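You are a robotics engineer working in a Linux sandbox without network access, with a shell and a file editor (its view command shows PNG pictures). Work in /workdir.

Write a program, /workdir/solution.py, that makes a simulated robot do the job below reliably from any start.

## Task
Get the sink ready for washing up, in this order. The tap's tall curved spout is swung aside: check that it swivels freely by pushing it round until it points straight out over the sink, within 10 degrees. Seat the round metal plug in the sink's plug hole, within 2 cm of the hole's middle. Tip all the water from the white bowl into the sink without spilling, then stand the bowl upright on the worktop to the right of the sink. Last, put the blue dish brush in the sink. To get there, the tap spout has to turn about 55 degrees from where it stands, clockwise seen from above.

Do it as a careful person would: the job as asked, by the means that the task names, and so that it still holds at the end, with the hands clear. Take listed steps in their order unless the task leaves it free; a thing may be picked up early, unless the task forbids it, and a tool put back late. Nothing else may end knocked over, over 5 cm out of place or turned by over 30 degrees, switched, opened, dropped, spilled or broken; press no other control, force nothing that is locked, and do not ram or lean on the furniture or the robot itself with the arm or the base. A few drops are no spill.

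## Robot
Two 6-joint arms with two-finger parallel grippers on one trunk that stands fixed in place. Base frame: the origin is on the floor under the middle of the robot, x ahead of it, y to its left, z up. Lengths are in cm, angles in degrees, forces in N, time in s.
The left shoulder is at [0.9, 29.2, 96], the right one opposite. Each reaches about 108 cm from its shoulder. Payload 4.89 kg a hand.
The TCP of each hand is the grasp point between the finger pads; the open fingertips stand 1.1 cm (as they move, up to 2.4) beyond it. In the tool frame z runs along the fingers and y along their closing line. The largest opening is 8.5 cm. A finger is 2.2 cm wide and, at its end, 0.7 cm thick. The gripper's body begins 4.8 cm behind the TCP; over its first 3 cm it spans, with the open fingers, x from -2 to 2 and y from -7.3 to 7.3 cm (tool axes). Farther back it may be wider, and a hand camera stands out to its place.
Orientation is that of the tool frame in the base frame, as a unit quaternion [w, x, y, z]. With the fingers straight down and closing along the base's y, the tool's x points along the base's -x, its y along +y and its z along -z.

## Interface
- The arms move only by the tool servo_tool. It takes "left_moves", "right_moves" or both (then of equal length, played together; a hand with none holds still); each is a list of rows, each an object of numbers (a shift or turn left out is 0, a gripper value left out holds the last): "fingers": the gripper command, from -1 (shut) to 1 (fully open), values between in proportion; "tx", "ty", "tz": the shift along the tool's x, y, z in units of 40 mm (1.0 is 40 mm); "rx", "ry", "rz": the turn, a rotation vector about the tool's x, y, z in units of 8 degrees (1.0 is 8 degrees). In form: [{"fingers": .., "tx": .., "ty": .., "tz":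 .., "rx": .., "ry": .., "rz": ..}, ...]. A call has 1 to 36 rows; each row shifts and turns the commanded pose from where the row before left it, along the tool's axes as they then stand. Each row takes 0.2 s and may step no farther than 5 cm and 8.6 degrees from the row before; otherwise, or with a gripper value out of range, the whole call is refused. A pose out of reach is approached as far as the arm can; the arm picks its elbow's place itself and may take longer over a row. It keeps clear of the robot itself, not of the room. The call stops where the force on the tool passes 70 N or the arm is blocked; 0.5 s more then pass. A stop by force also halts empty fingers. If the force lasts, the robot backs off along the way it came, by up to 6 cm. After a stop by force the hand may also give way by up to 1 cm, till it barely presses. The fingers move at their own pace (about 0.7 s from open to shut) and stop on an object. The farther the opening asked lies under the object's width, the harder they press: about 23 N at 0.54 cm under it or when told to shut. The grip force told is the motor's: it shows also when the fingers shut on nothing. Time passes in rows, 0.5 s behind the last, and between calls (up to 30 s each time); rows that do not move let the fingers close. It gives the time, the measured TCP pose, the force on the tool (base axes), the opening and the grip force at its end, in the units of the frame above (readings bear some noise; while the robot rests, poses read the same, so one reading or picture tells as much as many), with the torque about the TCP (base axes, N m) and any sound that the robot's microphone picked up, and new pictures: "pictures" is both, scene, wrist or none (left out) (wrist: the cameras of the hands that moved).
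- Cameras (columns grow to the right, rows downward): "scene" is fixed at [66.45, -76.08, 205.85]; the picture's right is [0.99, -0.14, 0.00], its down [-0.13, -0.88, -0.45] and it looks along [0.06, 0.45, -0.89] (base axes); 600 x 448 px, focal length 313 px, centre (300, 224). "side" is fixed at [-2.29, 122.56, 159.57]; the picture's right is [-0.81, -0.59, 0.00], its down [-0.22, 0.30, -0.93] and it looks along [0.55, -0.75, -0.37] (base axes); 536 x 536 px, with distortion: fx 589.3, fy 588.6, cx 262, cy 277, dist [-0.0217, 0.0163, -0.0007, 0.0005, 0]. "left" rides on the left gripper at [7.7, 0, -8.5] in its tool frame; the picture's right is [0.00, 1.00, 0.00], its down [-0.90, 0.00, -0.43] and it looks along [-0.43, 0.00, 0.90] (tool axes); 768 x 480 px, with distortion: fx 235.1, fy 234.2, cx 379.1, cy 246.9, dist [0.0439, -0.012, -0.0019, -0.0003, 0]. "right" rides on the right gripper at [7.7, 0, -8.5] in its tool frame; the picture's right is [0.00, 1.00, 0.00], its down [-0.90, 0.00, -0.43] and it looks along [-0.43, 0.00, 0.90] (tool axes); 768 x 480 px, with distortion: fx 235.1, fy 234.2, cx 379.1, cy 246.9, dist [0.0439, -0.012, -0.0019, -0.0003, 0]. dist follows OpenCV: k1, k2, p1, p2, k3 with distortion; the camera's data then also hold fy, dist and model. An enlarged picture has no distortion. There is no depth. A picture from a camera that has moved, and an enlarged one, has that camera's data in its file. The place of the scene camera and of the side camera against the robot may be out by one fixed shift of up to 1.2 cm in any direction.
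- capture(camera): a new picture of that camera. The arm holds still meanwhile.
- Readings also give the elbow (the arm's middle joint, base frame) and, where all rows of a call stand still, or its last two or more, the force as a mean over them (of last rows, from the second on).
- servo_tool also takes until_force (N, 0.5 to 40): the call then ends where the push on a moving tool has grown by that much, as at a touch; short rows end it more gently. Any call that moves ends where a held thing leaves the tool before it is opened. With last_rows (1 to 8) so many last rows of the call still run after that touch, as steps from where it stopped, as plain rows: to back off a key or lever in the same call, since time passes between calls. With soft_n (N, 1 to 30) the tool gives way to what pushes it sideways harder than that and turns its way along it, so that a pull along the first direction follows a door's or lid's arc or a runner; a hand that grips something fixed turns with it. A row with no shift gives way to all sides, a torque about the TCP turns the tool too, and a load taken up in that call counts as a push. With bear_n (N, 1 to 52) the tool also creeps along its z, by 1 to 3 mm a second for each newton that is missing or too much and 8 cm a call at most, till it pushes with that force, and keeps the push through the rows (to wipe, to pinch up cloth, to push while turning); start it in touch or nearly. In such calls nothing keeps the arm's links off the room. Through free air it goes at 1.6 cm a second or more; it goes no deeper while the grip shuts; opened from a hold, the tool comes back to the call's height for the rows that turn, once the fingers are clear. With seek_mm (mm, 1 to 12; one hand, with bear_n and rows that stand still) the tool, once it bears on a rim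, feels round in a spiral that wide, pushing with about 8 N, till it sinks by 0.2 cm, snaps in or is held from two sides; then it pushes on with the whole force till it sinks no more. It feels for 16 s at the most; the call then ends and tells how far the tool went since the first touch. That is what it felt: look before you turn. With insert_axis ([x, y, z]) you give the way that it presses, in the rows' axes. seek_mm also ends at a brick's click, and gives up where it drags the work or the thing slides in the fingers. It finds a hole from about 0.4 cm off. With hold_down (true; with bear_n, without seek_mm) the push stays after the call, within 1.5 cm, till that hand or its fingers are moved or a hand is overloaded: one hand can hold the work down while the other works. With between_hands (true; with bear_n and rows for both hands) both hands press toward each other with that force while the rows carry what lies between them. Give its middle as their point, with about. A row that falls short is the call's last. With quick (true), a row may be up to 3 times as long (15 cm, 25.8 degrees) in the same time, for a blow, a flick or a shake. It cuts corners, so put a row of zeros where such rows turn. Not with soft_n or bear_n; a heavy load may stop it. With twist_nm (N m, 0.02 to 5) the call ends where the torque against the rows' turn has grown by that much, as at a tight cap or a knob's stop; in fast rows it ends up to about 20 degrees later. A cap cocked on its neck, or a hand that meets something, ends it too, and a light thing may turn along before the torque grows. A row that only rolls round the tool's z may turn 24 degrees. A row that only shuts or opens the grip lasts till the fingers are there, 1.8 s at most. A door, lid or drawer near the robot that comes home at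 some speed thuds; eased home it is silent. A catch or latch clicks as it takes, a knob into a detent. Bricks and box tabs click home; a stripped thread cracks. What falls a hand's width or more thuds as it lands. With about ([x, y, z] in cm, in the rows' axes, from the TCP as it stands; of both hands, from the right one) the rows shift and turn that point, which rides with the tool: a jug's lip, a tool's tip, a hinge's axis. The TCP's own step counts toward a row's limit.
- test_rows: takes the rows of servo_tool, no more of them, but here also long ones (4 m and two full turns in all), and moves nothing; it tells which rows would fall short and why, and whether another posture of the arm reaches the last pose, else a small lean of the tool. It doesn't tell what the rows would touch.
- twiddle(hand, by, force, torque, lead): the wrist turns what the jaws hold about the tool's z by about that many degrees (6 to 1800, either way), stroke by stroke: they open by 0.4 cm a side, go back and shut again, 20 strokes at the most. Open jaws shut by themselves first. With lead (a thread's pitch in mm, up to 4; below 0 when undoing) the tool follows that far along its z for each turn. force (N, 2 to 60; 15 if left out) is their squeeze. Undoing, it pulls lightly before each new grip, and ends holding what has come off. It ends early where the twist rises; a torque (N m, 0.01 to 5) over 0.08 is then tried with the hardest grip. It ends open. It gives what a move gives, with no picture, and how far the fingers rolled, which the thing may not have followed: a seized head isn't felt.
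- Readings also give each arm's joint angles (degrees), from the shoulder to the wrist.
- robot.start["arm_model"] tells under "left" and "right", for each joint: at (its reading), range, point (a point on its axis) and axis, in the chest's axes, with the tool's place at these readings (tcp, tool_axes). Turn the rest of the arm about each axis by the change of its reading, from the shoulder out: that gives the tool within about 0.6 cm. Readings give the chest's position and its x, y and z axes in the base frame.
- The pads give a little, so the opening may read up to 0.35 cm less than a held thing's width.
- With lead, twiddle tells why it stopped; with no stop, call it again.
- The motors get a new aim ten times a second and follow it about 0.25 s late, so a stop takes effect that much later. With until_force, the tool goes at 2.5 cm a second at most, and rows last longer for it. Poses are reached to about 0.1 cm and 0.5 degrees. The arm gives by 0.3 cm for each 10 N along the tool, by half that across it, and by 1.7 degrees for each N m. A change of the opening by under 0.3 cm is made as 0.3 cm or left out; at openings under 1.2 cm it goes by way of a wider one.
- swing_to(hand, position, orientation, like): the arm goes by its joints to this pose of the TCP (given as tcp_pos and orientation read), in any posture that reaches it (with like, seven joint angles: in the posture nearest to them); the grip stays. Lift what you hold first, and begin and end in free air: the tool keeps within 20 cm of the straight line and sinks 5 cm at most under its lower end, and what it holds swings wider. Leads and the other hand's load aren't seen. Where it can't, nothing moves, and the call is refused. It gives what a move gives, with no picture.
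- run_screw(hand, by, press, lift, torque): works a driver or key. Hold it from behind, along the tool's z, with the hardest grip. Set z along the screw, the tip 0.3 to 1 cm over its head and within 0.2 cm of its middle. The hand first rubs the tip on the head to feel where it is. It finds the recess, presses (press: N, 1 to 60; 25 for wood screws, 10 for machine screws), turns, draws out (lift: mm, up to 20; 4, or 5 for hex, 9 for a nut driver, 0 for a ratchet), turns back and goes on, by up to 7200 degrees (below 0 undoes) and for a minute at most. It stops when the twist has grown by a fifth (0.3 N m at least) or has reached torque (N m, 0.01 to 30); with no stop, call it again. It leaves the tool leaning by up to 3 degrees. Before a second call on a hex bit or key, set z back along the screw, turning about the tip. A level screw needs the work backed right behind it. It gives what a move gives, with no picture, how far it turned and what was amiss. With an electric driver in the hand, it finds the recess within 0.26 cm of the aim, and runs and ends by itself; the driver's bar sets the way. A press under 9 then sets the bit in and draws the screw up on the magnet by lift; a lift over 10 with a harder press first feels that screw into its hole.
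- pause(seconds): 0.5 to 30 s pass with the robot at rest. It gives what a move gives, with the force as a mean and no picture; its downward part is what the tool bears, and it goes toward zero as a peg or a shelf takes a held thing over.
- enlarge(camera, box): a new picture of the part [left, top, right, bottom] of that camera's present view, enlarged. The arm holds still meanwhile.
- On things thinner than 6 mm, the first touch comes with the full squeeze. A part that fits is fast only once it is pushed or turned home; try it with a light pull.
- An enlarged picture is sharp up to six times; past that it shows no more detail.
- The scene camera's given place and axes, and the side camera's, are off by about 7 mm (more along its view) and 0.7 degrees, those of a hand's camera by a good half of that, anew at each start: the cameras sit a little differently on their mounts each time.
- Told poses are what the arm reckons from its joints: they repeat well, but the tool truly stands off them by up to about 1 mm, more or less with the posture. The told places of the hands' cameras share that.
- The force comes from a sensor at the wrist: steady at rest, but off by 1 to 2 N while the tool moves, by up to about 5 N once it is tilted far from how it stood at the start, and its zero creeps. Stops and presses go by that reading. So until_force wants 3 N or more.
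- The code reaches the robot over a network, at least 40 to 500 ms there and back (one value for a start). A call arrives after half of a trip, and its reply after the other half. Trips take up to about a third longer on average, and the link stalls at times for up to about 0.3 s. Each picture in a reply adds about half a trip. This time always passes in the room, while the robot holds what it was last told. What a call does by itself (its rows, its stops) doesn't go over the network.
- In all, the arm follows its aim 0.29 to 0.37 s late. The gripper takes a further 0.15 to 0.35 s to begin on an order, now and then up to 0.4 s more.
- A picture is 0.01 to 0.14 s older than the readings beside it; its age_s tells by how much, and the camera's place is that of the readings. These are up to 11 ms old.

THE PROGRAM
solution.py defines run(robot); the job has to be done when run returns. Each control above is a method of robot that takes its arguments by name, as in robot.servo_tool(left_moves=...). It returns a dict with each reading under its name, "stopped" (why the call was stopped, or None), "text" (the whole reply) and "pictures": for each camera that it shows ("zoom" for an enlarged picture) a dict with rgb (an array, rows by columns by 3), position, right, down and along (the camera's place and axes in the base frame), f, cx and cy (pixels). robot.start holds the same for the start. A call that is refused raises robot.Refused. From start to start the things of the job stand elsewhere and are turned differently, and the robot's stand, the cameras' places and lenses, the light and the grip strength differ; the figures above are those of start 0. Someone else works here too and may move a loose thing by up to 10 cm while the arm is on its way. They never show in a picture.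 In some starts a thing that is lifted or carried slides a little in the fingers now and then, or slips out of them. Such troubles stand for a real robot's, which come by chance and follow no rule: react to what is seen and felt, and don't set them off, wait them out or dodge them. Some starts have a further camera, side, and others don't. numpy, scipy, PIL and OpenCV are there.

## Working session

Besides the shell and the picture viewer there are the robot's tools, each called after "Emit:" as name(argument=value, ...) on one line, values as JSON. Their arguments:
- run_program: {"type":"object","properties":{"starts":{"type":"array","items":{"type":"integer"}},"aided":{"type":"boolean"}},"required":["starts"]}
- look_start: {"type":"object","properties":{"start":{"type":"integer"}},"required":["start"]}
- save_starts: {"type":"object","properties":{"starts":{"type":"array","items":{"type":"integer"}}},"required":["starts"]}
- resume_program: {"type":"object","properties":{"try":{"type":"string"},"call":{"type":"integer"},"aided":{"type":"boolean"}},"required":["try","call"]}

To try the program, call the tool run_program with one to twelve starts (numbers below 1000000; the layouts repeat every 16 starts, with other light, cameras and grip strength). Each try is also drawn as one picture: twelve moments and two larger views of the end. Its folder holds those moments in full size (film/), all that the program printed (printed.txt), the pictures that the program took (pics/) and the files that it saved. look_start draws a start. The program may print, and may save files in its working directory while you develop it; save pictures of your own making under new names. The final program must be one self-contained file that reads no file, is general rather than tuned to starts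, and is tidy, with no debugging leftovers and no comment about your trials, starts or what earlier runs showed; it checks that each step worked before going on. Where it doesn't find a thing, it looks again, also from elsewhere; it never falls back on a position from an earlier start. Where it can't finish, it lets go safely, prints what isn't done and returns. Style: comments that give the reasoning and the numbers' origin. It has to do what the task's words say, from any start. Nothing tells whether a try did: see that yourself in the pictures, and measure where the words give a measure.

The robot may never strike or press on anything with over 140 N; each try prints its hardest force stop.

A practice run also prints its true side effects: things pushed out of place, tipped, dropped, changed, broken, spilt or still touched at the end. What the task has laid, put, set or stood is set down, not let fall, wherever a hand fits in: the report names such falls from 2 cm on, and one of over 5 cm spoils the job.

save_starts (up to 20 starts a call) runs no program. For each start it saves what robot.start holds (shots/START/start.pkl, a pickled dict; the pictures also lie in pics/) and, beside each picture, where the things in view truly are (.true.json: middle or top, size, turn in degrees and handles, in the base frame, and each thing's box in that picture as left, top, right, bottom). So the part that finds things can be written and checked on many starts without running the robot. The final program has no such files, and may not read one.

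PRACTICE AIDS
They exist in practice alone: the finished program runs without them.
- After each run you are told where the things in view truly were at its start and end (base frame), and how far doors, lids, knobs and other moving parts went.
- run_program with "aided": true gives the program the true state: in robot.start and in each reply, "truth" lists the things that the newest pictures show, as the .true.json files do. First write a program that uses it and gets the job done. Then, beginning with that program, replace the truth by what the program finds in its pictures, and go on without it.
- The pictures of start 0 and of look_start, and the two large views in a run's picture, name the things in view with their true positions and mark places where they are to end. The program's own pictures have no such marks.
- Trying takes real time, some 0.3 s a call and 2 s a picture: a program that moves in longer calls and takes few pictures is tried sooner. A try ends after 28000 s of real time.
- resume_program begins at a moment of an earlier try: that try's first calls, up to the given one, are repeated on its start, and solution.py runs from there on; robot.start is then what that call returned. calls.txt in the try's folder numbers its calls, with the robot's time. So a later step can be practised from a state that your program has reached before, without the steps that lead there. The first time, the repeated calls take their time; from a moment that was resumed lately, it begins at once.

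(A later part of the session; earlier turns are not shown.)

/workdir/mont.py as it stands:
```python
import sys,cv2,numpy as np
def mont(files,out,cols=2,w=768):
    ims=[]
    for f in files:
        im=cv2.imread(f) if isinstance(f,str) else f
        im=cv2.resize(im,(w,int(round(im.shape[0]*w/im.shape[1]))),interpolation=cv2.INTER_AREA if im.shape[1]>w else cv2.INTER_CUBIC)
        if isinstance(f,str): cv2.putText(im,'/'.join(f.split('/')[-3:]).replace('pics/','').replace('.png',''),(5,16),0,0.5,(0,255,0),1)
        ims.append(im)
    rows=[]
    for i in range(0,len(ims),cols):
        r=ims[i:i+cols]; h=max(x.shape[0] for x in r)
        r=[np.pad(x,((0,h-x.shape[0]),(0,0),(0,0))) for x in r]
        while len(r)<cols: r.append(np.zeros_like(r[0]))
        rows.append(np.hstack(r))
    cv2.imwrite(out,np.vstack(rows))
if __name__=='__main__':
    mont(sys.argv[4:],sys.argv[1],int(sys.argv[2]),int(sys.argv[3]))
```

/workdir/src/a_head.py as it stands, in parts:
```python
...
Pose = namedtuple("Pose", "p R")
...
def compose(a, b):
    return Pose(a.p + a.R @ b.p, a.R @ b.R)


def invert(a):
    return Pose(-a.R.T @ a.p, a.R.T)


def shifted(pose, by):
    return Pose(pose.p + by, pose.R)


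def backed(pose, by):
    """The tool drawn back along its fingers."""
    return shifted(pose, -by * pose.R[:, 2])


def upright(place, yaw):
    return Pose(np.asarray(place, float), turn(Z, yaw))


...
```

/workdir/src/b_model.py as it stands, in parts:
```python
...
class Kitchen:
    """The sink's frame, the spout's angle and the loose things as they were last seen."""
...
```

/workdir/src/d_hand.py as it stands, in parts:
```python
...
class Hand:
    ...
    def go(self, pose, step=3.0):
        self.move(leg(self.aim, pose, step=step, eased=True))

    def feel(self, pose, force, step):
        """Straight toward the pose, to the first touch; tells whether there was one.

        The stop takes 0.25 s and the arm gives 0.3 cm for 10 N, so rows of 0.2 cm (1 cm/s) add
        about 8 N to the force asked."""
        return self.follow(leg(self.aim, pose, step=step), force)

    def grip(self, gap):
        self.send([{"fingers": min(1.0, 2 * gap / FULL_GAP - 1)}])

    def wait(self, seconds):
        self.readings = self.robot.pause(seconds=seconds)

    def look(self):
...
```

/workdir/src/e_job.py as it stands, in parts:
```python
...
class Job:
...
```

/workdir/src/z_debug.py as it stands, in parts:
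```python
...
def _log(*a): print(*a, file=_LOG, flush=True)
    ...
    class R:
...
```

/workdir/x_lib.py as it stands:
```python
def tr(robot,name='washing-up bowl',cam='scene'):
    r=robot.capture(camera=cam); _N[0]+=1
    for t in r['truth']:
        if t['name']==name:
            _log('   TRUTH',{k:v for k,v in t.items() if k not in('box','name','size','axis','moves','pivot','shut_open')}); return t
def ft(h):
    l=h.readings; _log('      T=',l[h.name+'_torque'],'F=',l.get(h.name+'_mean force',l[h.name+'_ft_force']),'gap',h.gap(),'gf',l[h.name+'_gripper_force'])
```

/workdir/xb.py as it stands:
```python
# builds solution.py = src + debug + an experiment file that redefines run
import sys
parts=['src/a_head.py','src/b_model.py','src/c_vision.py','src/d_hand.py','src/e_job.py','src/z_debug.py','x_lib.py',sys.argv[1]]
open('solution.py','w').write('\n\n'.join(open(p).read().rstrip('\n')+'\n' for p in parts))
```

```bash
cd /workdir && cut -c1-260 runs/009_start6/log.txt; ls runs/009_start6/pics | tail -20
```

```text
['stopped', 'text', 't', 'left_tcp_pos', 'left_orientation', 'left_ft_force', 'left_torque', 'left_finger_gap', 'left_gripper_force', 'left_joint angles', 'left_elbow', 'right_tcp_pos', 'right_orientation', 'right_ft_force', 'right_torque', 'right_finger_gap',
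   TRUTH {'centre': [75.4, 69.8, 95.2], 'yaw': 9.0, 'tilt': 0, 'foot_top_z': [91.0, 99.5]}
    #2 wait F=[0.67, 0.55, 0.7] gap=4.52
      T= [-0.01, 0.12, 0.02] F= [0.67, 0.55, 0.7] gap 4.52 gf 0.0
    #3 t=259 l rows=1  at=[68.2 65.6 95.9] e=0.11/0.4 F=[1.8, 0.8, 3.2] gap=1.79 gf=15.3  
    #4 wait F=[1.83, 0.82, 3.03] gap=1.79
      T= [-0.15, 0.37, 0.0] F= [1.83, 0.82, 3.03] gap 1.79 gf 15.8
   TRUTH {'centre': [75.4, 69.7, 95.3], 'yaw': 9.0, 'tilt': 1, 'foot_top_z': [90.9, 99.8]}
    #6 look left shift=None n=0 tap spout:[105.0, 20.1, 118.2]/-1.0/ plug:[92.3, 20.6, 75.3]/-157.0/0 washing-up bowl:[75.4, 69.7, 95.3]/9.0/1 dish brush:[62.3, 6.6, 93.0]/89.0/4
    #7 t=262 l rows=5  at=[68.2 65.7 96.5] e=0.36/0.8 F=[0.8, 0.0, -7.9] gap=1.86 gf=14.9  
    #8 wait F=[0.84, 0.32, -8.34] gap=1.86
      T= [-0.2, 0.46, -0.05] F= [0.84, 0.32, -8.34] gap 1.86 gf 15.6
   TRUTH {'centre': [75.3, 69.7, 95.4], 'yaw': 9.0, 'tilt': 2, 'foot_top_z': [90.7, 100.1]}
    #10 t=265 l rows=5  at=[68.2 65.7 97.5] e=0.04/0.7 F=[0.4, -0.6, -10.2] gap=2.32 gf=13.6  
    #11 wait F=[0.47, -0.44, -10.13] gap=2.32
      T= [-0.31, 0.69, -0.02] F= [0.47, -0.44, -10.13] gap 2.32 gf 14.1
   TRUTH {'centre': [75.3, 69.7, 95.7], 'yaw': 9.0, 'tilt': 6, 'foot_top_z': [90.1, 101.4]}
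    #13 t=268 l rows=5  at=[68.2 65.7 98.5] e=0.03/0.3 F=[1.0, 0.5, -9.5] gap=2.74 gf=12.4  
    #14 wait F=[0.89, 0.55, -9.21] gap=2.74
      T= [-0.33, 0.6, -0.04] F= [0.89, 0.55, -9.21] gap 2.74 gf 13.0
   TRUTH {'centre': [75.2, 69.7, 96.0], 'yaw': 9.0, 'tilt': 11, 'foot_top_z': [89.5, 102.5]}
    #16 t=271 l rows=5  at=[68.1 65.6 99.6] e=0.14/0.1 F=[-0.2, -0.4, -7.4] gap=2.81 gf=12.7  
    #17 wait F=[-1.06, -0.28, -6.76] gap=2.81
      T= [-0.24, 0.5, 0.0] F= [-1.06, -0.28, -6.76] gap 2.81 gf 12.3
   TRUTH {'centre': [75.2, 69.7, 96.2], 'yaw': 9.0, 'tilt': 14, 'foot_top_z': [89.0, 103.5]}
    #19 look left shift=None n=0 tap spout:[105.0, 20.1, 118.2]/-1.0/ plug:[92.3, 20.6, 75.3]/-157.0/0 washing-up bowl:[75.2, 69.7, 96.2]/9.0/14 dish brush:[62.3, 6.6, 93.0]/89.0/4
    #20 t=274 l rows=3  at=[68.1 65.6 99.6] e=0.13/0.6 F=[0.1, 0.0, -7.8] gap=3.08 gf=14.7  
    #21 wait F=[0.21, -0.01, -8.38] gap=3.08
      T= [-0.32, 0.7, 0.02] F= [0.21, -0.01, -8.38] gap 3.08 gf 13.8
   TRUTH {'centre': [75.3, 69.7, 96.2], 'yaw': 9.0, 'tilt': 13, 'foot_top_z': [89.1, 103.3]}
    #23 t=276 l rows=3  at=[68.1 65.6 99.5] e=0.05/1.2 F=[0.8, 0.5, -11.0] gap=3.27 gf=16.7  
    #24 wait F=[0.66, 0.5, -11.17] gap=3.31
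      T= [-0.42, 0.93, 0.0] F= [0.66, 0.5, -11.17] gap 3.31 gf 16.4
   TRUTH {'centre': [75.4, 69.6, 96.1], 'yaw': 7.0, 'tilt': 13, 'foot_top_z': [89.3, 103.0]}
    #26 t=279 l rows=3  at=[68.1 65.6 99.5] e=0.06/0.2 F=[1.2, 0.6, -10.9] gap=3.34 gf=17.5  
    #27 wait F=[0.91, 0.51, -11.35] gap=3.34
      T= [-0.48, 0.95, -0.04] F= [0.91, 0.51, -11.35] gap 3.34 gf 17.3
   TRUTH {'centre': [75.6, 69.7, 96.8], 'yaw': 8.0, 'tilt': 8, 'foot_top_z': [90.8, 102.7]}
    #29 look left shift=None n=0 tap spout:[105.0, 20.1, 118.2]/-1.0/ plug:[92.3, 20.6, 75.3]/-157.0/0 washing-up bowl:[75.6, 69.7, 96.8]/8.0/8 dish brush:[62.3, 6.6, 93.0]/89.0/4
    #30 t=282 l rows=6  at=[ 67.9  65.5 105.6] e=0.33/1.4 F=[0.3, -0.1, -12.4] gap=3.38 gf=17.4  
    #31 t=285 l rows=6  at=[68.  65.6 99.8] e=0.23/0.5 F=[0.4, -0.3, -11.2] gap=3.38 gf=17.5  
    #32 wait F=[0.48, -0.23, -11.06] gap=3.38
      T= [-0.41, 0.96, 0.03] F= [0.48, -0.23, -11.06] gap 3.38 gf 18.0
   TRUTH {'centre': [75.5, 69.6, 97.2], 'yaw': 8.0, 'tilt': 7, 'foot_top_z': [91.5, 103.0]}
    #34 t=288 l rows=6  at=[ 67.9  65.6 105.8] e=0.23/0.6 F=[1.3, -0.3, -12.0] gap=3.38 gf=18.0  
    #35 t=290 l rows=6  at=[67.9 65.6 99.8] e=0.15/0.5 F=[0.9, 0.3, -11.4] gap=3.46 gf=17.5  
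    #36 wait F=[0.86, 0.47, -11.13] gap=3.46
      T= [-0.46, 0.98, 0.02] F= [0.86, 0.47, -11.13] gap 3.46 gf 18.2
   TRUTH {'centre': [75.4, 69.6, 97.2], 'yaw': 8.0, 'tilt': 7, 'foot_top_z': [91.4, 103.0]}
    #38 wait F=[0.87, 0.47, -11.22] gap=3.46
      T= [-0.49, 0.98, -0.02] F= [0.87, 0.47, -11.22] gap 3.46 gf 18.0
   TRUTH {'centre': [75.4, 69.6, 97.2], 'yaw': 8.0, 'tilt': 7, 'foot_top_z': [91.4, 103.0]}
    #40 look left shift=None n=0 tap spout:[105.0, 20.1, 118.2]/-1.0/ plug:[92.3, 20.6, 75.3]/-157.0/0 washing-up bowl:[75.4, 69.6, 97.2]/8.0/7 dish brush:[62.3, 6.6, 93.0]/89.0/4
136_scene.json
136_scene.png
137_left.json
137_left.png
140_scene.json
140_scene.png
143_scene.json
143_scene.png
146_scene.json
146_scene.png
147_left.json
147_left.png
151_scene.json
151_scene.png
155_scene.json
155_scene.png
157_scene.json
157_scene.png
158_left.json
158_left.png
```

```bash
cd /workdir && ls runs/009_start6/pics | grep left.png; python3 mont.py my/droop.png 2 1500 runs/009_start6/pics/{124,137,147,158}_left.png 2>&1 | tail -1
```

```text
124_left.png
137_left.png
147_left.png
158_left.png
```

View /workdir/my/droop.png

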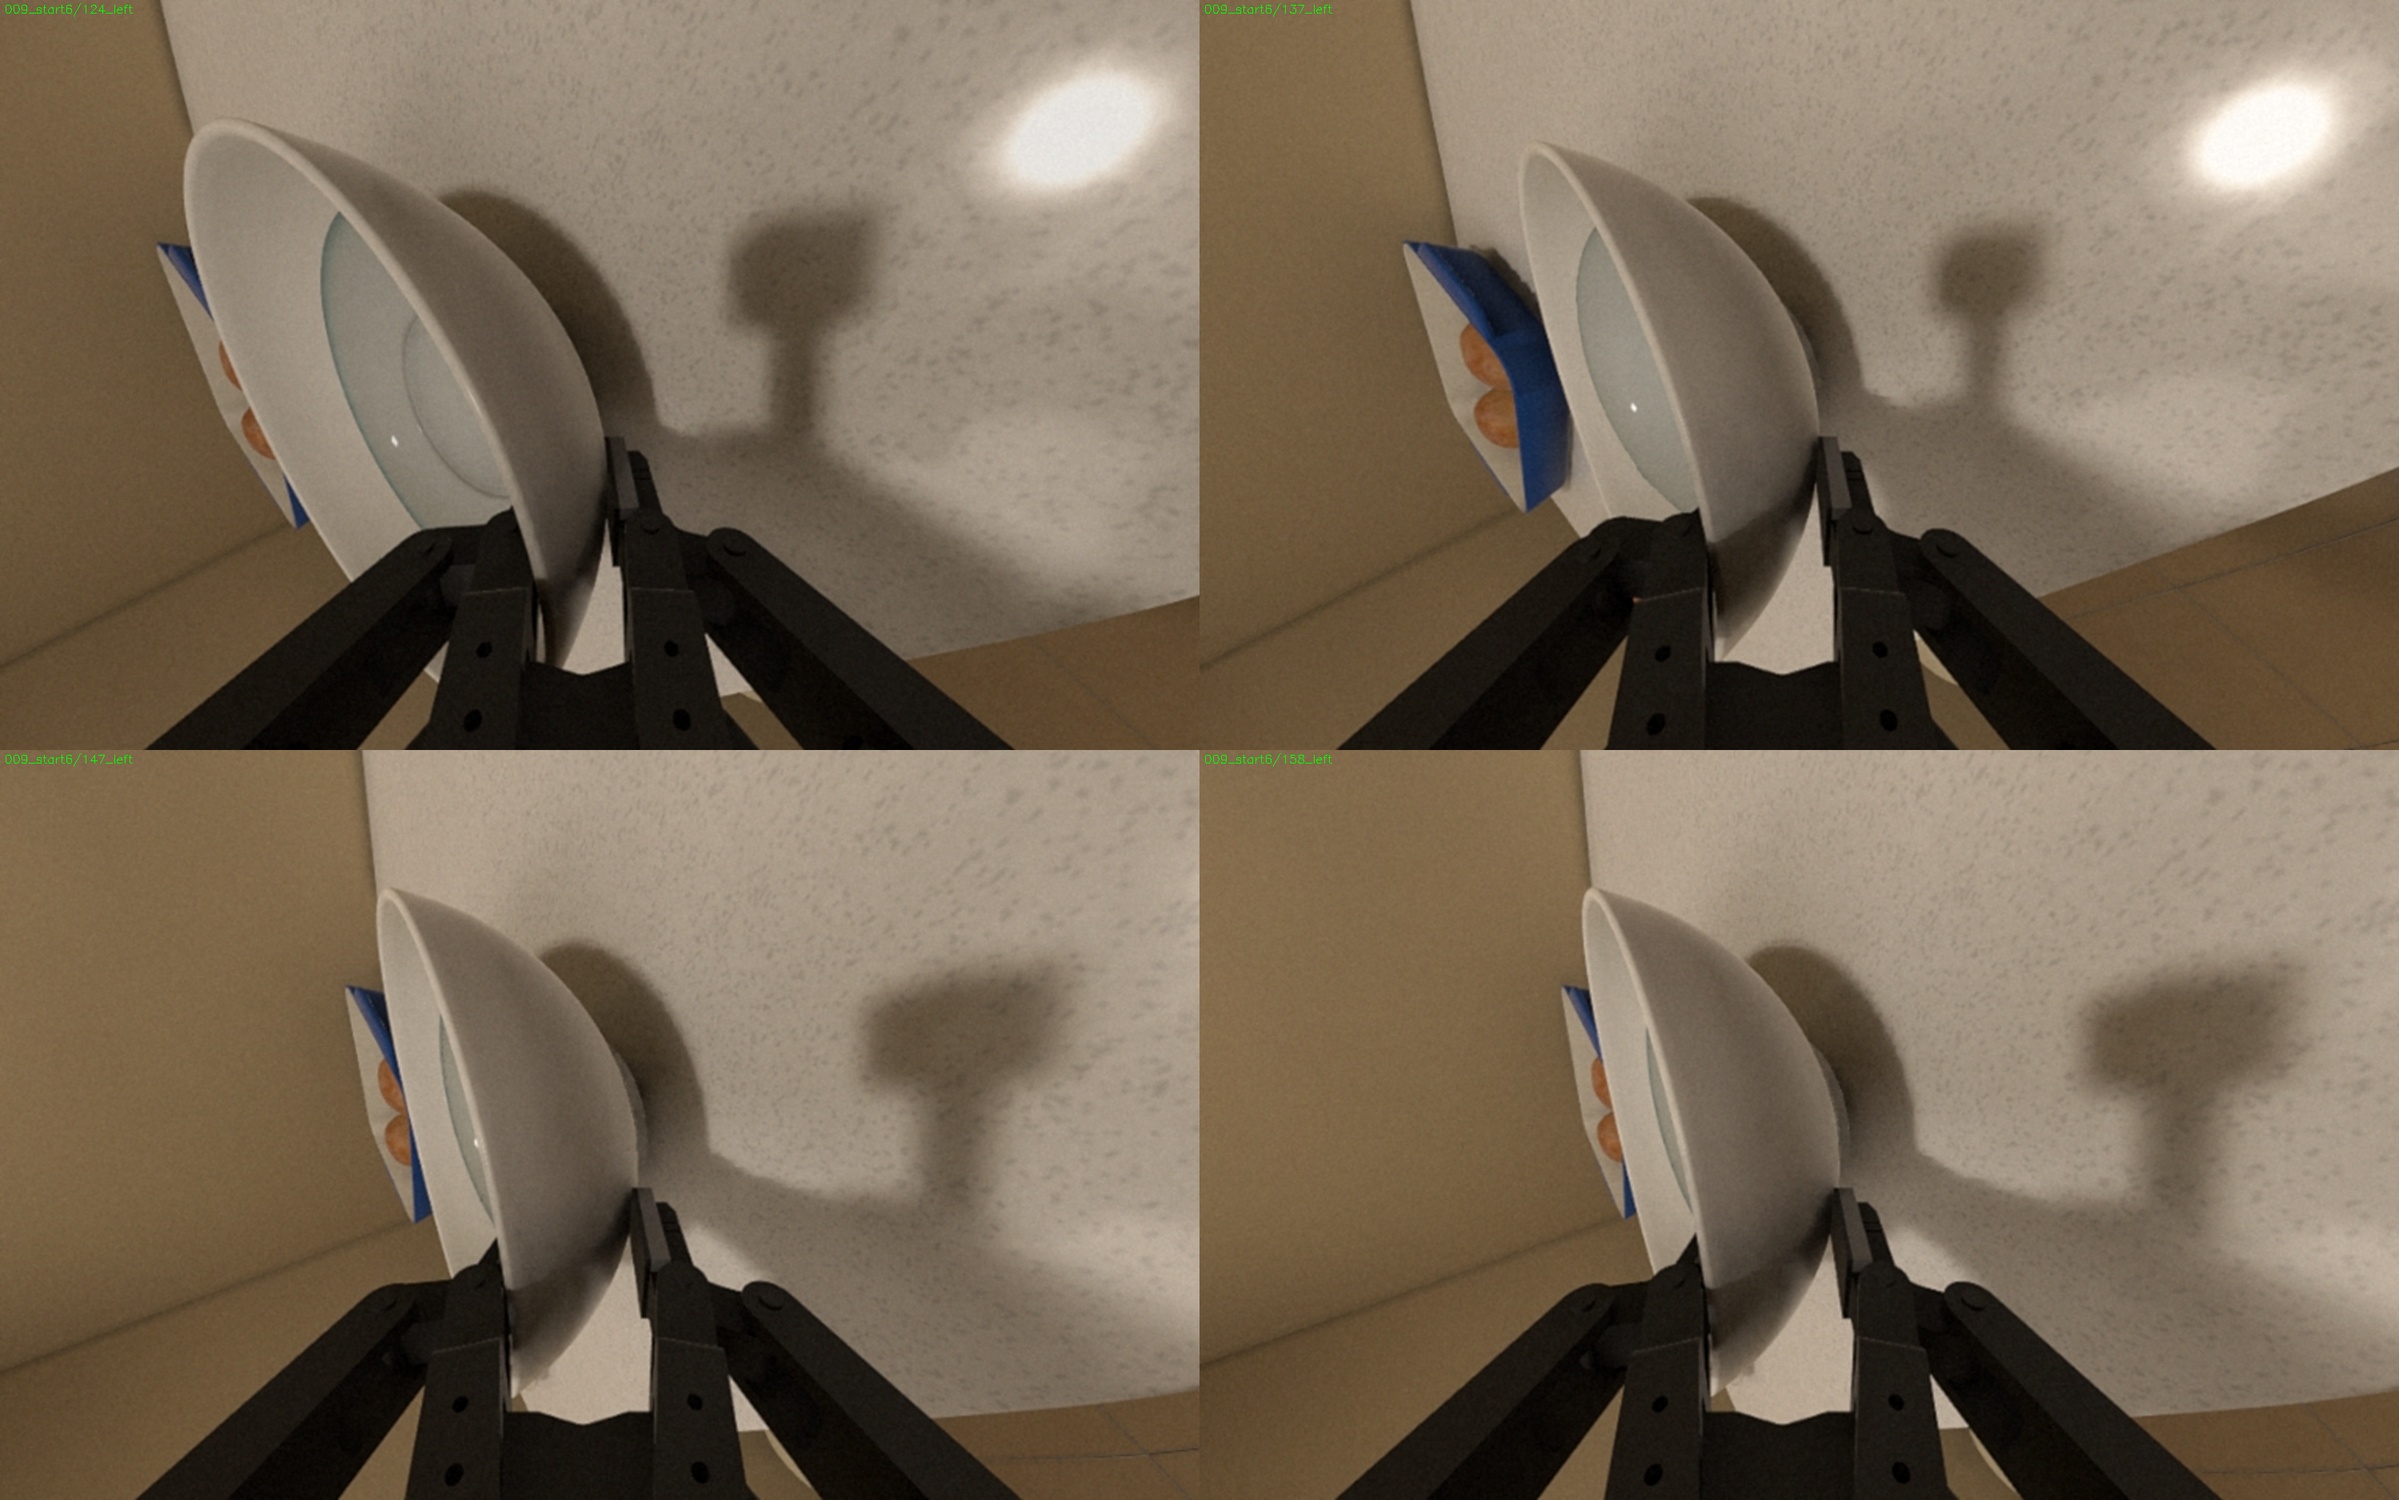

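```bash
cd /workdir && cat > x7.py <<'EOF'
def hold2(lean,zr,yr=-0.9,side=1):
    z, x = np.sin(np.radians(lean)) * X - np.cos(np.radians(lean)) * Z, -side * Y
    out=-np.cos(np.radians(lean))*X-np.sin(np.radians(lean))*Z
    rim=np.array([-9.7,0,8.5])
    return Pose(rim-zr*z-yr*out, np.array([x, np.cross(z, x), z]).T)
def trial(robot,h,yaw,lean,zr):
    _log('=========',lean,zr)
    t=tr(robot); c=np.array(t['centre']); c[2]=91
    G=compose(upright(c,yaw),hold2(lean,zr))
    h.grip(5.5); h.go(backed(G,8)); h.go(backed(G,2.5),step=1.5); h.wait(.5)
    h.feel(G,4,0.2); h.look()
    h.grip(0); h.wait(1); ft(h); tr(robot); h.look()
    rim=invert(hold2(lean,zr)); rim=rim.p+rim.R@np.array([-9.7,0,8.5])
    for i in range(3):
        h.go(shifted(h.aim,1.3*Z),step=0.4); h.wait(.5); ft(h); tr(robot)
    h.look()
    for i in range(2):
        h.go(shifted(h.aim,6*Z),step=2); h.go(shifted(h.aim,-6*Z),step=2); h.wait(.5); ft(h); tr(robot)
    h.look()
    h.go(G,step=0.5); h.grip(5.5); h.go(backed(G,8))
def run(robot):
    job=Job(robot); job.kitchen=Kitchen(upright([92.3,20,91],0)); h=job.left
    for lean,zr in ((44,-4.4),(51,-4.4),(58,-4.4),(51,-5.2)):
        trial(robot,h,30,lean,zr)
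EOF
python3 xb.py x7.py
```

```text
(no output)
```

Emit:
resume_program(try="008_start6", call=86, aided=true)

```text
start 6: the program ran to its end; ended at 418 s after 132 calls; force stops 0; side effects: spilled 16 ml or g; something was spilt; picture: runs/010_start6/film.png
truly, at the start (base frame, cm): tap spout middle [108.3, 13.6, 118.2], turned to 55.0 degrees (shut 0.0, open 60.0); plug middle [83.9, -24.5, 92.3], turned 97.0 degrees; kitchen sink plug hole top [92.3, 20.0, 74.0], turned -90.0 degrees; washing-up bowl middle [75.4, 69.8, 95.2], turned 9.0 degrees; sink bowl middle [89.5, 20.0, 75.2], turned -90.0 degrees; right worktop top [88.8, -47.3, 91.0], turned -90.0 degrees; dish brush middle [73.6, -39.7, 93.0], turned 13.0 degrees; sink bowl inside top [89.3, 20.0, 74.0], turned -90.0 degrees
truly, at the end (base frame, cm): tap spout middle [105.0, 20.1, 118.2], turned to -1.0 degrees (shut 0.0, open 60.0); plug middle [92.3, 20.6, 75.3], turned -157.0 degrees; kitchen sink plug hole top [92.3, 20.0, 74.0], turned -90.0 degrees; washing-up bowl middle [81.1, 72.1, 95.2], turned 1.0 degrees; sink bowl middle [89.5, 20.0, 75.2], turned -90.0 degrees; right worktop top [88.8, -47.3, 91.0], turned -90.0 degrees; dish brush middle [62.3, 6.6, 93.0], turned 89.0 degrees; sink bowl inside top [89.3, 20.0, 74.0], turned -90.0 degrees; egg middle [76.6, 105.9, 93.6], turned -81.0 degrees; egg middle [72.4, 107.7, 93.6], turned 156.0 degrees; side plate middle [75.0, 108.0, 92.0], turned 180.0 degrees
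truly, parts that move: tap spout turns from 0 (shut) to 60 (open) degrees: 55 at the start, -1 to 55 on the way, -1 at the end; tap lever turns from 0 (shut) to 40 (open) degrees: -0 at the start, -0 to -0 on the way, -0 at the end; top drawer slides from 0 (shut) to 475 (open) mm: 0 at the start, 0 to 0 on the way, 0 at the end; second drawer slides from 0 (shut) to 475 (open) mm: 0 at the start, 0 to 0 on the way, 0 at the end
```

```bash
cd /workdir && cut -c1-150 runs/010_start6/log.txt | grep -v " wait \| look " | grep "TRUTH\|T=\|===\|until"; ls runs/010_start6/pics | grep left.png | tr '\n' ' '
```

```text
========= 44 -4.4
   TRUTH {'centre': [75.4, 69.8, 95.2], 'yaw': 9.0, 'tilt': 0, 'foot_top_z': [91.0, 99.5]}
    #6 t=258 l rows=14 {'until_force': 4} at=[69.1 66.2 95.7] e=0.05/0.2 F=[0.6, 0.1, 0.2] gap=5.51 gf=0.2  
      T= [-0.41, 0.83, 0.01] F= [0.78, 0.29, -5.38] gap 1.94 gf 15.8
   TRUTH {'centre': [75.9, 70.0, 95.8], 'yaw': 9.0, 'tilt': 5, 'foot_top_z': [90.4, 101.2]}
      T= [-0.33, 0.79, 0.07] F= [0.76, 0.15, -10.77] gap 3.15 gf 12.7
   TRUTH {'centre': [75.6, 70.0, 95.7], 'yaw': 10.0, 'tilt': 6, 'foot_top_z': [90.2, 101.3]}
      T= [-0.34, 0.67, -0.03] F= [1.44, 0.53, -10.08] gap 3.69 gf 12.3
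   TRUTH {'centre': [75.5, 69.9, 96.1], 'yaw': 9.0, 'tilt': 12, 'foot_top_z': [89.3, 102.9]}
      T= [-0.36, 0.52, -0.11] F= [0.28, -0.2, -7.81] gap 4.03 gf 11.9
   TRUTH {'centre': [75.5, 69.9, 96.5], 'yaw': 9.0, 'tilt': 18, 'foot_top_z': [88.5, 104.5]}
      T= [-0.39, 0.82, 0.03] F= [0.76, 0.76, -9.08] gap 3.38 gf 14.4
   TRUTH {'centre': [76.1, 70.0, 96.3], 'yaw': 8.0, 'tilt': 14, 'foot_top_z': [89.0, 103.5]}
      T= [-0.36, 0.83, 0.05] F= [0.47, 0.16, -8.2] gap 3.31 gf 15.2
   TRUTH {'centre': [76.2, 69.9, 96.2], 'yaw': 7.0, 'tilt': 14, 'foot_top_z': [89.1, 103.4]}
========= 51 -4.4
   TRUTH {'centre': [76.8, 70.4, 95.2], 'yaw': 8.0, 'tilt': 0, 'foot_top_z': [91.0, 99.5]}
    #39 t=300 l rows=14 {'until_force': 4} at=[70.9 67.  96. ] e=0.02/0.1 F=[0.5, 0.3, 0.5] gap=5.47 gf=0.0  
      T= [-0.42, 0.82, -0.02] F= [0.97, 0.43, -4.92] gap 3.23 gf 14.2
   TRUTH {'centre': [77.4, 70.7, 95.3], 'yaw': 8.0, 'tilt': 0, 'foot_top_z': [91.0, 99.6]}
      T= [-0.38, 0.81, 0.03] F= [0.91, 0.49, -11.39] gap 3.23 gf 13.9
   TRUTH {'centre': [77.3, 70.6, 96.9], 'yaw': 8.0, 'tilt': 1, 'foot_top_z': [92.4, 101.5]}
      T= [-0.39, 0.76, -0.04] F= [0.85, 0.59, -11.55] gap 3.23 gf 13.6
   TRUTH {'centre': [77.4, 70.7, 98.3], 'yaw': 8.0, 'tilt': 1, 'foot_top_z': [93.8, 102.8]}
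      T= [-0.39, 0.71, -0.06] F= [0.67, 0.22, -11.89] gap 3.23 gf 14.0
   TRUTH {'centre': [77.3, 70.7, 99.7], 'yaw': 8.0, 'tilt': 2, 'foot_top_z': [95.1, 104.3]}
      T= [-0.45, 0.84, -0.05] F= [0.59, 0.57, -10.69] gap 3.31 gf 13.4
   TRUTH {'centre': [77.3, 70.6, 99.5], 'yaw': 8.0, 'tilt': 1, 'foot_top_z': [95.1, 103.9]}
      T= [-0.33, 0.72, 0.01] F= [1.12, 0.49, -9.0] gap 4.48 gf 13.1
   TRUTH {'centre': [77.5, 70.6, 96.5], 'yaw': 5.0, 'tilt': 19, 'foot_top_z': [88.4, 104.6]}
========= 58 -4.4
   TRUTH {'centre': [78.4, 71.2, 95.2], 'yaw': 6.0, 'tilt': 0, 'foot_top_z': [91.0, 99.5]}
    #72 t=343 l rows=14 {'until_force': 4} at=[72.8 67.9 96.4] e=0.08/0.1 F=[-0.6, -0.6, -0.1] gap=5.59 gf=0.8  
      T= [-0.35, 0.66, -0.06] F= [0.44, 0.55, -4.5] gap 3.99 gf 13.4
   TRUTH {'centre': [79.6, 71.8, 95.4], 'yaw': 6.0, 'tilt': 1, 'foot_top_z': [90.8, 99.9]}
      T= [-0.19, 0.54, 0.04] F= [0.41, -0.29, -8.44] gap 4.37 gf 12.3
   TRUTH {'centre': [79.6, 71.9, 95.8], 'yaw': 6.0, 'tilt': 7, 'foot_top_z': [89.9, 101.7]}
      T= [-0.33, 0.8, 0.0] F= [0.78, 0.06, -10.54] gap 4.6 gf 15.6
   TRUTH {'centre': [79.8, 71.4, 96.2], 'yaw': 2.0, 'tilt': 13, 'foot_top_z': [89.2, 103.1]}
      T= [-0.37, 0.82, -0.06] F= [0.62, 0.34, -11.42] gap 4.67 gf 17.2
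   TRUTH {'centre': [79.7, 71.4, 97.3], 'yaw': 2.0, 'tilt': 14, 'foot_top_z': [90.1, 104.5]}
      T= [-0.39, 0.87, -0.03] F= [0.79, 0.15, -10.95] gap 4.67 gf 15.9
   TRUTH {'centre': [79.6, 71.4, 97.4], 'yaw': 2.0, 'tilt': 14, 'foot_top_z': [90.2, 104.5]}
      T= [-0.4, 0.91, 0.0] F= [0.66, 0.36, -10.87] gap 4.67 gf 16.8
   TRUTH {'centre': [79.6, 71.4, 97.3], 'yaw': 2.0, 'tilt': 14, 'foot_top_z': [90.2, 104.4]}
========= 51 -5.2
   TRUTH {'centre': [80.0, 71.6, 95.2], 'yaw': 2.0, 'tilt': 0, 'foot_top_z': [91.0, 99.5]}
    #105 t=385 l rows=14 {'until_force': 4} at=[74.4 68.3 95.9] e=0.50/0.2 F=[0.5, 0.4, 0.6] gap=5.51 gf=0.0 SHORT stopped in row 14 (left hand): the 
      T= [-0.33, 0.75, 0.02] F= [0.77, 0.44, -5.43] gap 3.08 gf 14.2
   TRUTH {'centre': [80.7, 71.8, 95.5], 'yaw': 1.0, 'tilt': 1, 'foot_top_z': [90.9, 100.1]}
      T= [-0.44, 0.8, -0.06] F= [0.95, 0.71, -11.24] gap 3.12 gf 14.1
   TRUTH {'centre': [80.7, 71.8, 97.1], 'yaw': 1.0, 'tilt': 2, 'foot_top_z': [92.3, 101.9]}
      T= [-0.34, 0.76, -0.01] F= [0.56, 0.18, -11.37] gap 3.12 gf 14.0
   TRUTH {'centre': [80.6, 71.8, 98.5], 'yaw': 1.0, 'tilt': 2, 'foot_top_z': [93.7, 103.3]}
      T= [-0.31, 0.71, 0.0] F= [0.97, 0.31, -11.63] gap 3.12 gf 13.9
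   TRUTH {'centre': [80.6, 71.8, 99.8], 'yaw': 1.0, 'tilt': 2, 'foot_top_z': [95.0, 104.6]}
      T= [-0.37, 0.72, -0.04] F= [0.61, 0.36, -11.04] gap 3.12 gf 14.0
   TRUTH {'centre': [80.6, 71.8, 99.8], 'yaw': 1.0, 'tilt': 2, 'foot_top_z': [95.0, 104.6]}
      T= [-0.35, 0.73, 0.0] F= [0.52, 0.22, -10.92] gap 3.12 gf 14.1
   TRUTH {'centre': [80.6, 71.8, 99.8], 'yaw': 1.0, 'tilt': 2, 'foot_top_z': [95.0, 104.6]}
121_left.png 125_left.png 135_left.png 144_left.png 154_left.png 158_left.png 168_left.png 177_left.png 187_left.png 191_left.png 201_left.png 210_left.png 220_left.png 224_left.png 234_left.png 243_left.png 
```

```bash
cd /workdir && python3 - <<'EOF'
import cv2,numpy as np
ns=[121,125,135,144,154,158,168,177,187,191,201,210,220,224,234,243]
ims=[cv2.resize(cv2.imread(f'runs/010_start6/pics/{n}_left.png')[200:480,220:560],None,fx=1.4,fy=1.4,interpolation=cv2.INTER_CUBIC) for n in ns]
ims=[np.clip(255*(i/255.)**0.6,0,255).astype(np.uint8) for i in ims]
cv2.imwrite('my/droop2.png',np.vstack([np.hstack(ims[i:i+4]) for i in range(0,16,4)]))
EOF
python3 -c "import mujoco" 2>&1
```

```text
(no output)
```

View /workdir/my/droop2.png

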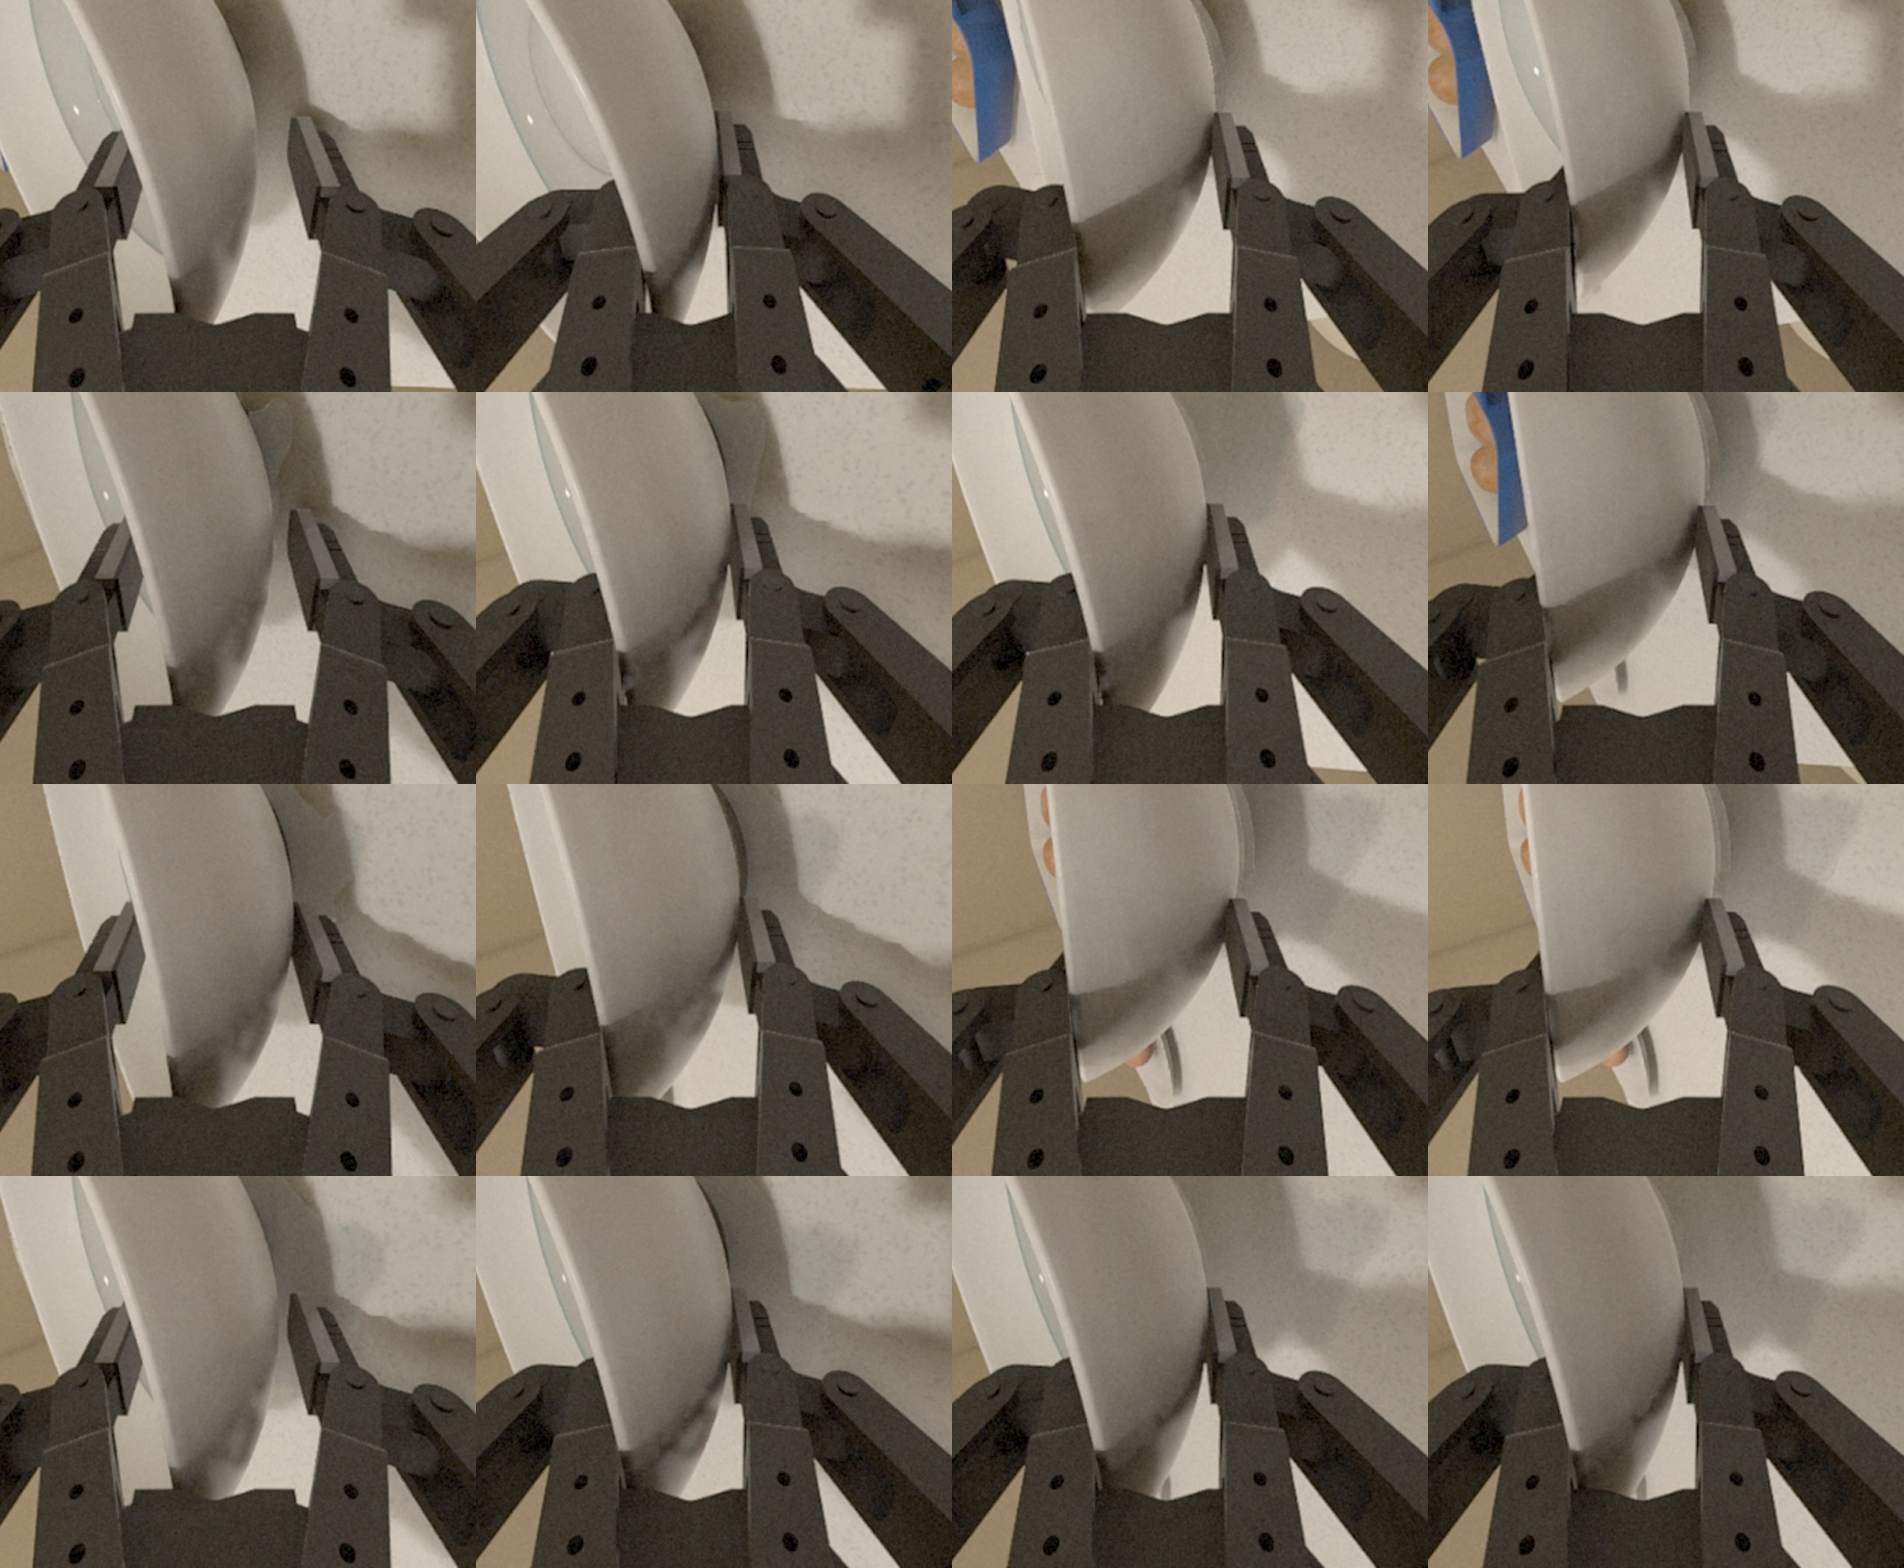

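```bash
cd /workdir && cat > x8.py <<'EOF'
def hold2(lean,zr,yr=-0.9,side=1):
    z, x = np.sin(np.radians(lean)) * X - np.cos(np.radians(lean)) * Z, -side * Y
    out=-np.cos(np.radians(lean))*X-np.sin(np.radians(lean))*Z
    rim=np.array([-9.7,0,8.5])
    return Pose(rim-zr*z-yr*out, np.array([x, np.cross(z, x), z]).T)
def trial(robot,h,yaw,lean,zr,yr,gaps):
    _log('=========',lean,zr)
    t=tr(robot); c=np.array(t['centre']); c[2]=91
    G=compose(upright(c,yaw),hold2(lean,zr,yr))
    h.grip(6); h.go(backed(G,8)); h.go(backed(G,2.5),step=1.5); h.wait(.5)
    h.feel(G,4,0.2)
    for g in gaps:
        h.grip(g); h.wait(.5); ft(h); tr(robot)
        if h.readings['left_gripper_force']>7: break
    h.look()
    for i in range(2):
        h.go(shifted(h.aim,1.3*Z),step=0.4); h.wait(.5); ft(h); tr(robot)
    h.look()
    for i in range(3):
        h.go(shifted(h.aim,6*Z),step=2); h.go(shifted(h.aim,-6*Z),step=2); h.wait(.5); ft(h); tr(robot)
    h.look()
    h.go(G,step=0.5); h.grip(6); h.go(backed(G,8))
def run(robot):
    job=Job(robot); job.kitchen=Kitchen(upright([92.3,20,91],0)); h=job.left
    trial(robot,h,30,51,-4.9,-1.4,[4.2,3.85,3.5,3.15,2.8,2.45])
    trial(robot,h,30,57,-4.9,-1.6,[4.9,4.55,4.2,3.85,3.5,3.15,2.8])
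    trial(robot,h,30,46,-4.9,-1.2,[3.85,3.5,3.15,2.8,2.45,2.1])
EOF
python3 xb.py x8.py
```

```text
(no output)
```

Emit:
resume_program(try="008_start6", call=86, aided=true)

```text
start 6: the program crashed; ended at 357 s after 88 calls; force stops 0; side effects: suds bowl is still touched; picture: runs/011_start6/film.png
truly, at the start (base frame, cm): tap spout middle [108.3, 13.6, 118.2], turned to 55.0 degrees (shut 0.0, open 60.0); plug middle [83.9, -24.5, 92.3], turned 97.0 degrees; kitchen sink plug hole top [92.3, 20.0, 74.0], turned -90.0 degrees; washing-up bowl middle [75.4, 69.8, 95.2], turned 9.0 degrees; sink bowl middle [89.5, 20.0, 75.2], turned -90.0 degrees; right worktop top [88.8, -47.3, 91.0], turned -90.0 degrees; dish brush middle [73.6, -39.7, 93.0], turned 13.0 degrees; sink bowl inside top [89.3, 20.0, 74.0], turned -90.0 degrees
truly, at the end (base frame, cm): tap spout middle [105.0, 20.1, 118.2], turned to -1.0 degrees (shut 0.0, open 60.0); plug middle [92.3, 20.6, 75.3], turned -157.0 degrees; kitchen sink plug hole top [92.3, 20.0, 74.0], turned -90.0 degrees; washing-up bowl middle [77.6, 70.5, 95.2], turned 5.0 degrees; sink bowl middle [89.5, 20.0, 75.2], turned -90.0 degrees; right worktop top [88.8, -47.3, 91.0], turned -90.0 degrees; dish brush middle [62.3, 6.6, 93.0], turned 89.0 degrees; sink bowl inside top [89.3, 20.0, 74.0], turned -90.0 degrees; egg middle [76.6, 105.9, 93.6], turned -81.0 degrees; egg middle [72.4, 107.7, 93.6], turned 156.0 degrees; side plate middle [75.0, 108.0, 92.0], turned 180.0 degrees; bread roll middle [104.0, 93.9, 93.9]
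truly, parts that move: tap spout turns from 0 (shut) to 60 (open) degrees: 55 at the start, -1 to 55 on the way, -1 at the end
Traceback (most recent call last):
  File "solution.py", line 1449, in run
    trial(robot,h,30,57,-4.9,-1.6,[4.9,4.55,4.2,3.85,3.5,3.15,2.8])
    ~~~~~^^^^^^^^^^^^^^^^^^^^^^^^^^^^^^^^^^^^^^^^^^^^^^^^^^^^^^^^^^
  File "solution.py", line 1445, in trial
    h.go(G,step=0.5); h.grip(6); h.go(backed(G,8))
    ~~~~^^^^^^^^^^^^
  File "solution.py", line 747, in go
    self.move(leg(self.aim, pose, step=step, eased=True))
    ~~~~~~~~~^^^^^^^^^^^^^^^^^^^^^^^^^^^^^^^^^^^^^^^^^^^^
  File "solution.py", line 744, in move
    raise Upset(f"the {self.name} hand was stopped: {self.readings['stopped']}")
<run_path>.Upset: the left hand was stopped: stopped in row 8 (left hand): the held thing left the tool; the commanded pose is now the measured one
```

```bash
cd /workdir && cat > show.sh <<'EOF'
cut -c1-170 $1/log.txt | grep -v " wait \| look " | grep "TRUTH\|T=\|===\|until" | sed "s/, 'foot_top_z.*//" | awk '/T= /{printf "%s", $0; next} {print}'
EOF
sh show.sh runs/011_start6; ls runs/011_start6/pics | grep left.png | tr '\n' ' '
```

```text
========= 51 -4.9
   TRUTH {'centre': [75.4, 69.8, 95.2], 'yaw': 9.0, 'tilt': 0
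    #6 t=258 l rows=14 {'until_force': 4} at=[69.3 66.3 95.4] e=0.28/0.3 F=[0.9, 0.2, 0.6] gap=6.04 gf=0.1 SHORT stopped in row 14 (left hand): the force on the tool chan
      T= [0.03, 0.11, 0.01] F= [0.86, 0.28, 0.73] gap 4.26 gf 0.2   TRUTH {'centre': [75.4, 69.8, 95.2], 'yaw': 9.0, 'tilt': 0
      T= [0.03, 0.04, 0.01] F= [0.99, 0.26, 1.05] gap 3.84 gf 0.2   TRUTH {'centre': [75.4, 69.8, 95.2], 'yaw': 9.0, 'tilt': 0
      T= [-0.01, 0.07, 0.01] F= [1.51, 0.84, 2.83] gap 3.61 gf 1.4   TRUTH {'centre': [75.4, 69.8, 95.2], 'yaw': 9.0, 'tilt': 0
      T= [-0.19, 0.29, 0.04] F= [1.23, 0.71, 5.14] gap 3.38 gf 3.9   TRUTH {'centre': [75.4, 69.8, 95.3], 'yaw': 9.0, 'tilt': 0
      T= [-0.41, 0.73, -0.04] F= [-3.21, -2.61, 0.76] gap 3.19 gf 12.8   TRUTH {'centre': [75.5, 69.7, 95.4], 'yaw': 9.0, 'tilt': 2
      T= [-0.4, 0.8, -0.02] F= [0.91, 0.42, -11.54] gap 3.31 gf 14.0   TRUTH {'centre': [75.5, 69.8, 96.6], 'yaw': 9.0, 'tilt': 1
      T= [-0.36, 0.73, -0.02] F= [0.93, 0.56, -11.67] gap 3.31 gf 13.9   TRUTH {'centre': [75.6, 69.8, 98.0], 'yaw': 9.0, 'tilt': 1
      T= [-0.41, 0.81, 0.01] F= [0.84, 0.15, -10.87] gap 3.31 gf 13.7   TRUTH {'centre': [75.5, 69.8, 98.0], 'yaw': 9.0, 'tilt': 1
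      T= [-0.45, 0.86, -0.04] F= [0.93, 0.26, -10.51] gap 3.31 gf 13.8   TRUTH {'centre': [75.6, 69.8, 98.0], 'yaw': 9.0, 'tilt': 1
      T= [-0.44, 0.8, -0.04] F= [0.59, 0.57, -10.93] gap 3.34 gf 14.3   TRUTH {'centre': [75.6, 69.8, 98.0], 'yaw': 9.0, 'tilt': 1
========= 57 -4.9
   TRUTH {'centre': [75.9, 70.0, 95.2], 'yaw': 9.0, 'tilt': 0
    #51 t=316 l rows=14 {'until_force': 4} at=[70.1 66.7 95.6] e=0.28/0.5 F=[0.3, -0.5, 0.5] gap=6.04 gf=0.0 SHORT stopped in row 14 (left hand): the force on the tool ch
      T= [0.06, 0.04, 0.03] F= [0.32, -0.05, 0.4] gap 4.9 gf 0.1   TRUTH {'centre': [75.9, 70.0, 95.2], 'yaw': 9.0, 'tilt': 0
      T= [0.08, 0.02, 0.04] F= [0.3, -0.06, 0.37] gap 4.52 gf 0.1   TRUTH {'centre': [75.9, 70.0, 95.2], 'yaw': 9.0, 'tilt': 0
      T= [-0.08, 0.16, 0.06] F= [1.39, 0.33, 2.37] gap 4.33 gf 2.0   TRUTH {'centre': [75.9, 70.0, 95.2], 'yaw': 9.0, 'tilt': 0
      T= [-0.14, 0.21, 0.0] F= [1.61, 1.24, 3.11] gap 4.03 gf 2.6   TRUTH {'centre': [76.4, 70.3, 95.3], 'yaw': 8.0, 'tilt': 0
      T= [-0.43, 0.67, -0.08] F= [-4.46, -1.13, 0.43] gap 3.72 gf 11.2   TRUTH {'centre': [76.5, 70.2, 95.4], 'yaw': 8.0, 'tilt': 2
      T= [-0.3, 0.66, -0.01] F= [1.17, -0.21, -10.69] gap 4.26 gf 13.3   TRUTH {'centre': [76.6, 70.4, 95.6], 'yaw': 8.0, 'tilt': 4
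      T= [-0.3, 0.53, -0.07] F= [-0.28, -0.48, -7.19] gap 4.48 gf 12.1   TRUTH {'centre': [76.8, 70.5, 96.0], 'yaw': 8.0, 'tilt': 10
      T= [-0.27, 0.66, 0.03] F= [-0.82, -0.05, -7.01] gap 4.33 gf 14.3   TRUTH {'centre': [77.2, 70.3, 96.0], 'yaw': 5.0, 'tilt': 10
      T= [-0.25, 0.7, 0.04] F= [0.33, -0.16, -7.68] gap 4.33 gf 14.4   TRUTH {'centre': [77.2, 70.3, 96.0], 'yaw': 5.0, 'tilt': 10
      T= [-0.3, 0.67, -0.02] F= [0.0, 0.22, -6.74] gap 4.29 gf 14.6   TRUTH {'centre': [77.2, 70.3, 95.9], 'yaw': 5.0, 'tilt': 9
137_left.png 144_left.png 157_left.png 182_left.png 189_left.png 202_left.png 
```

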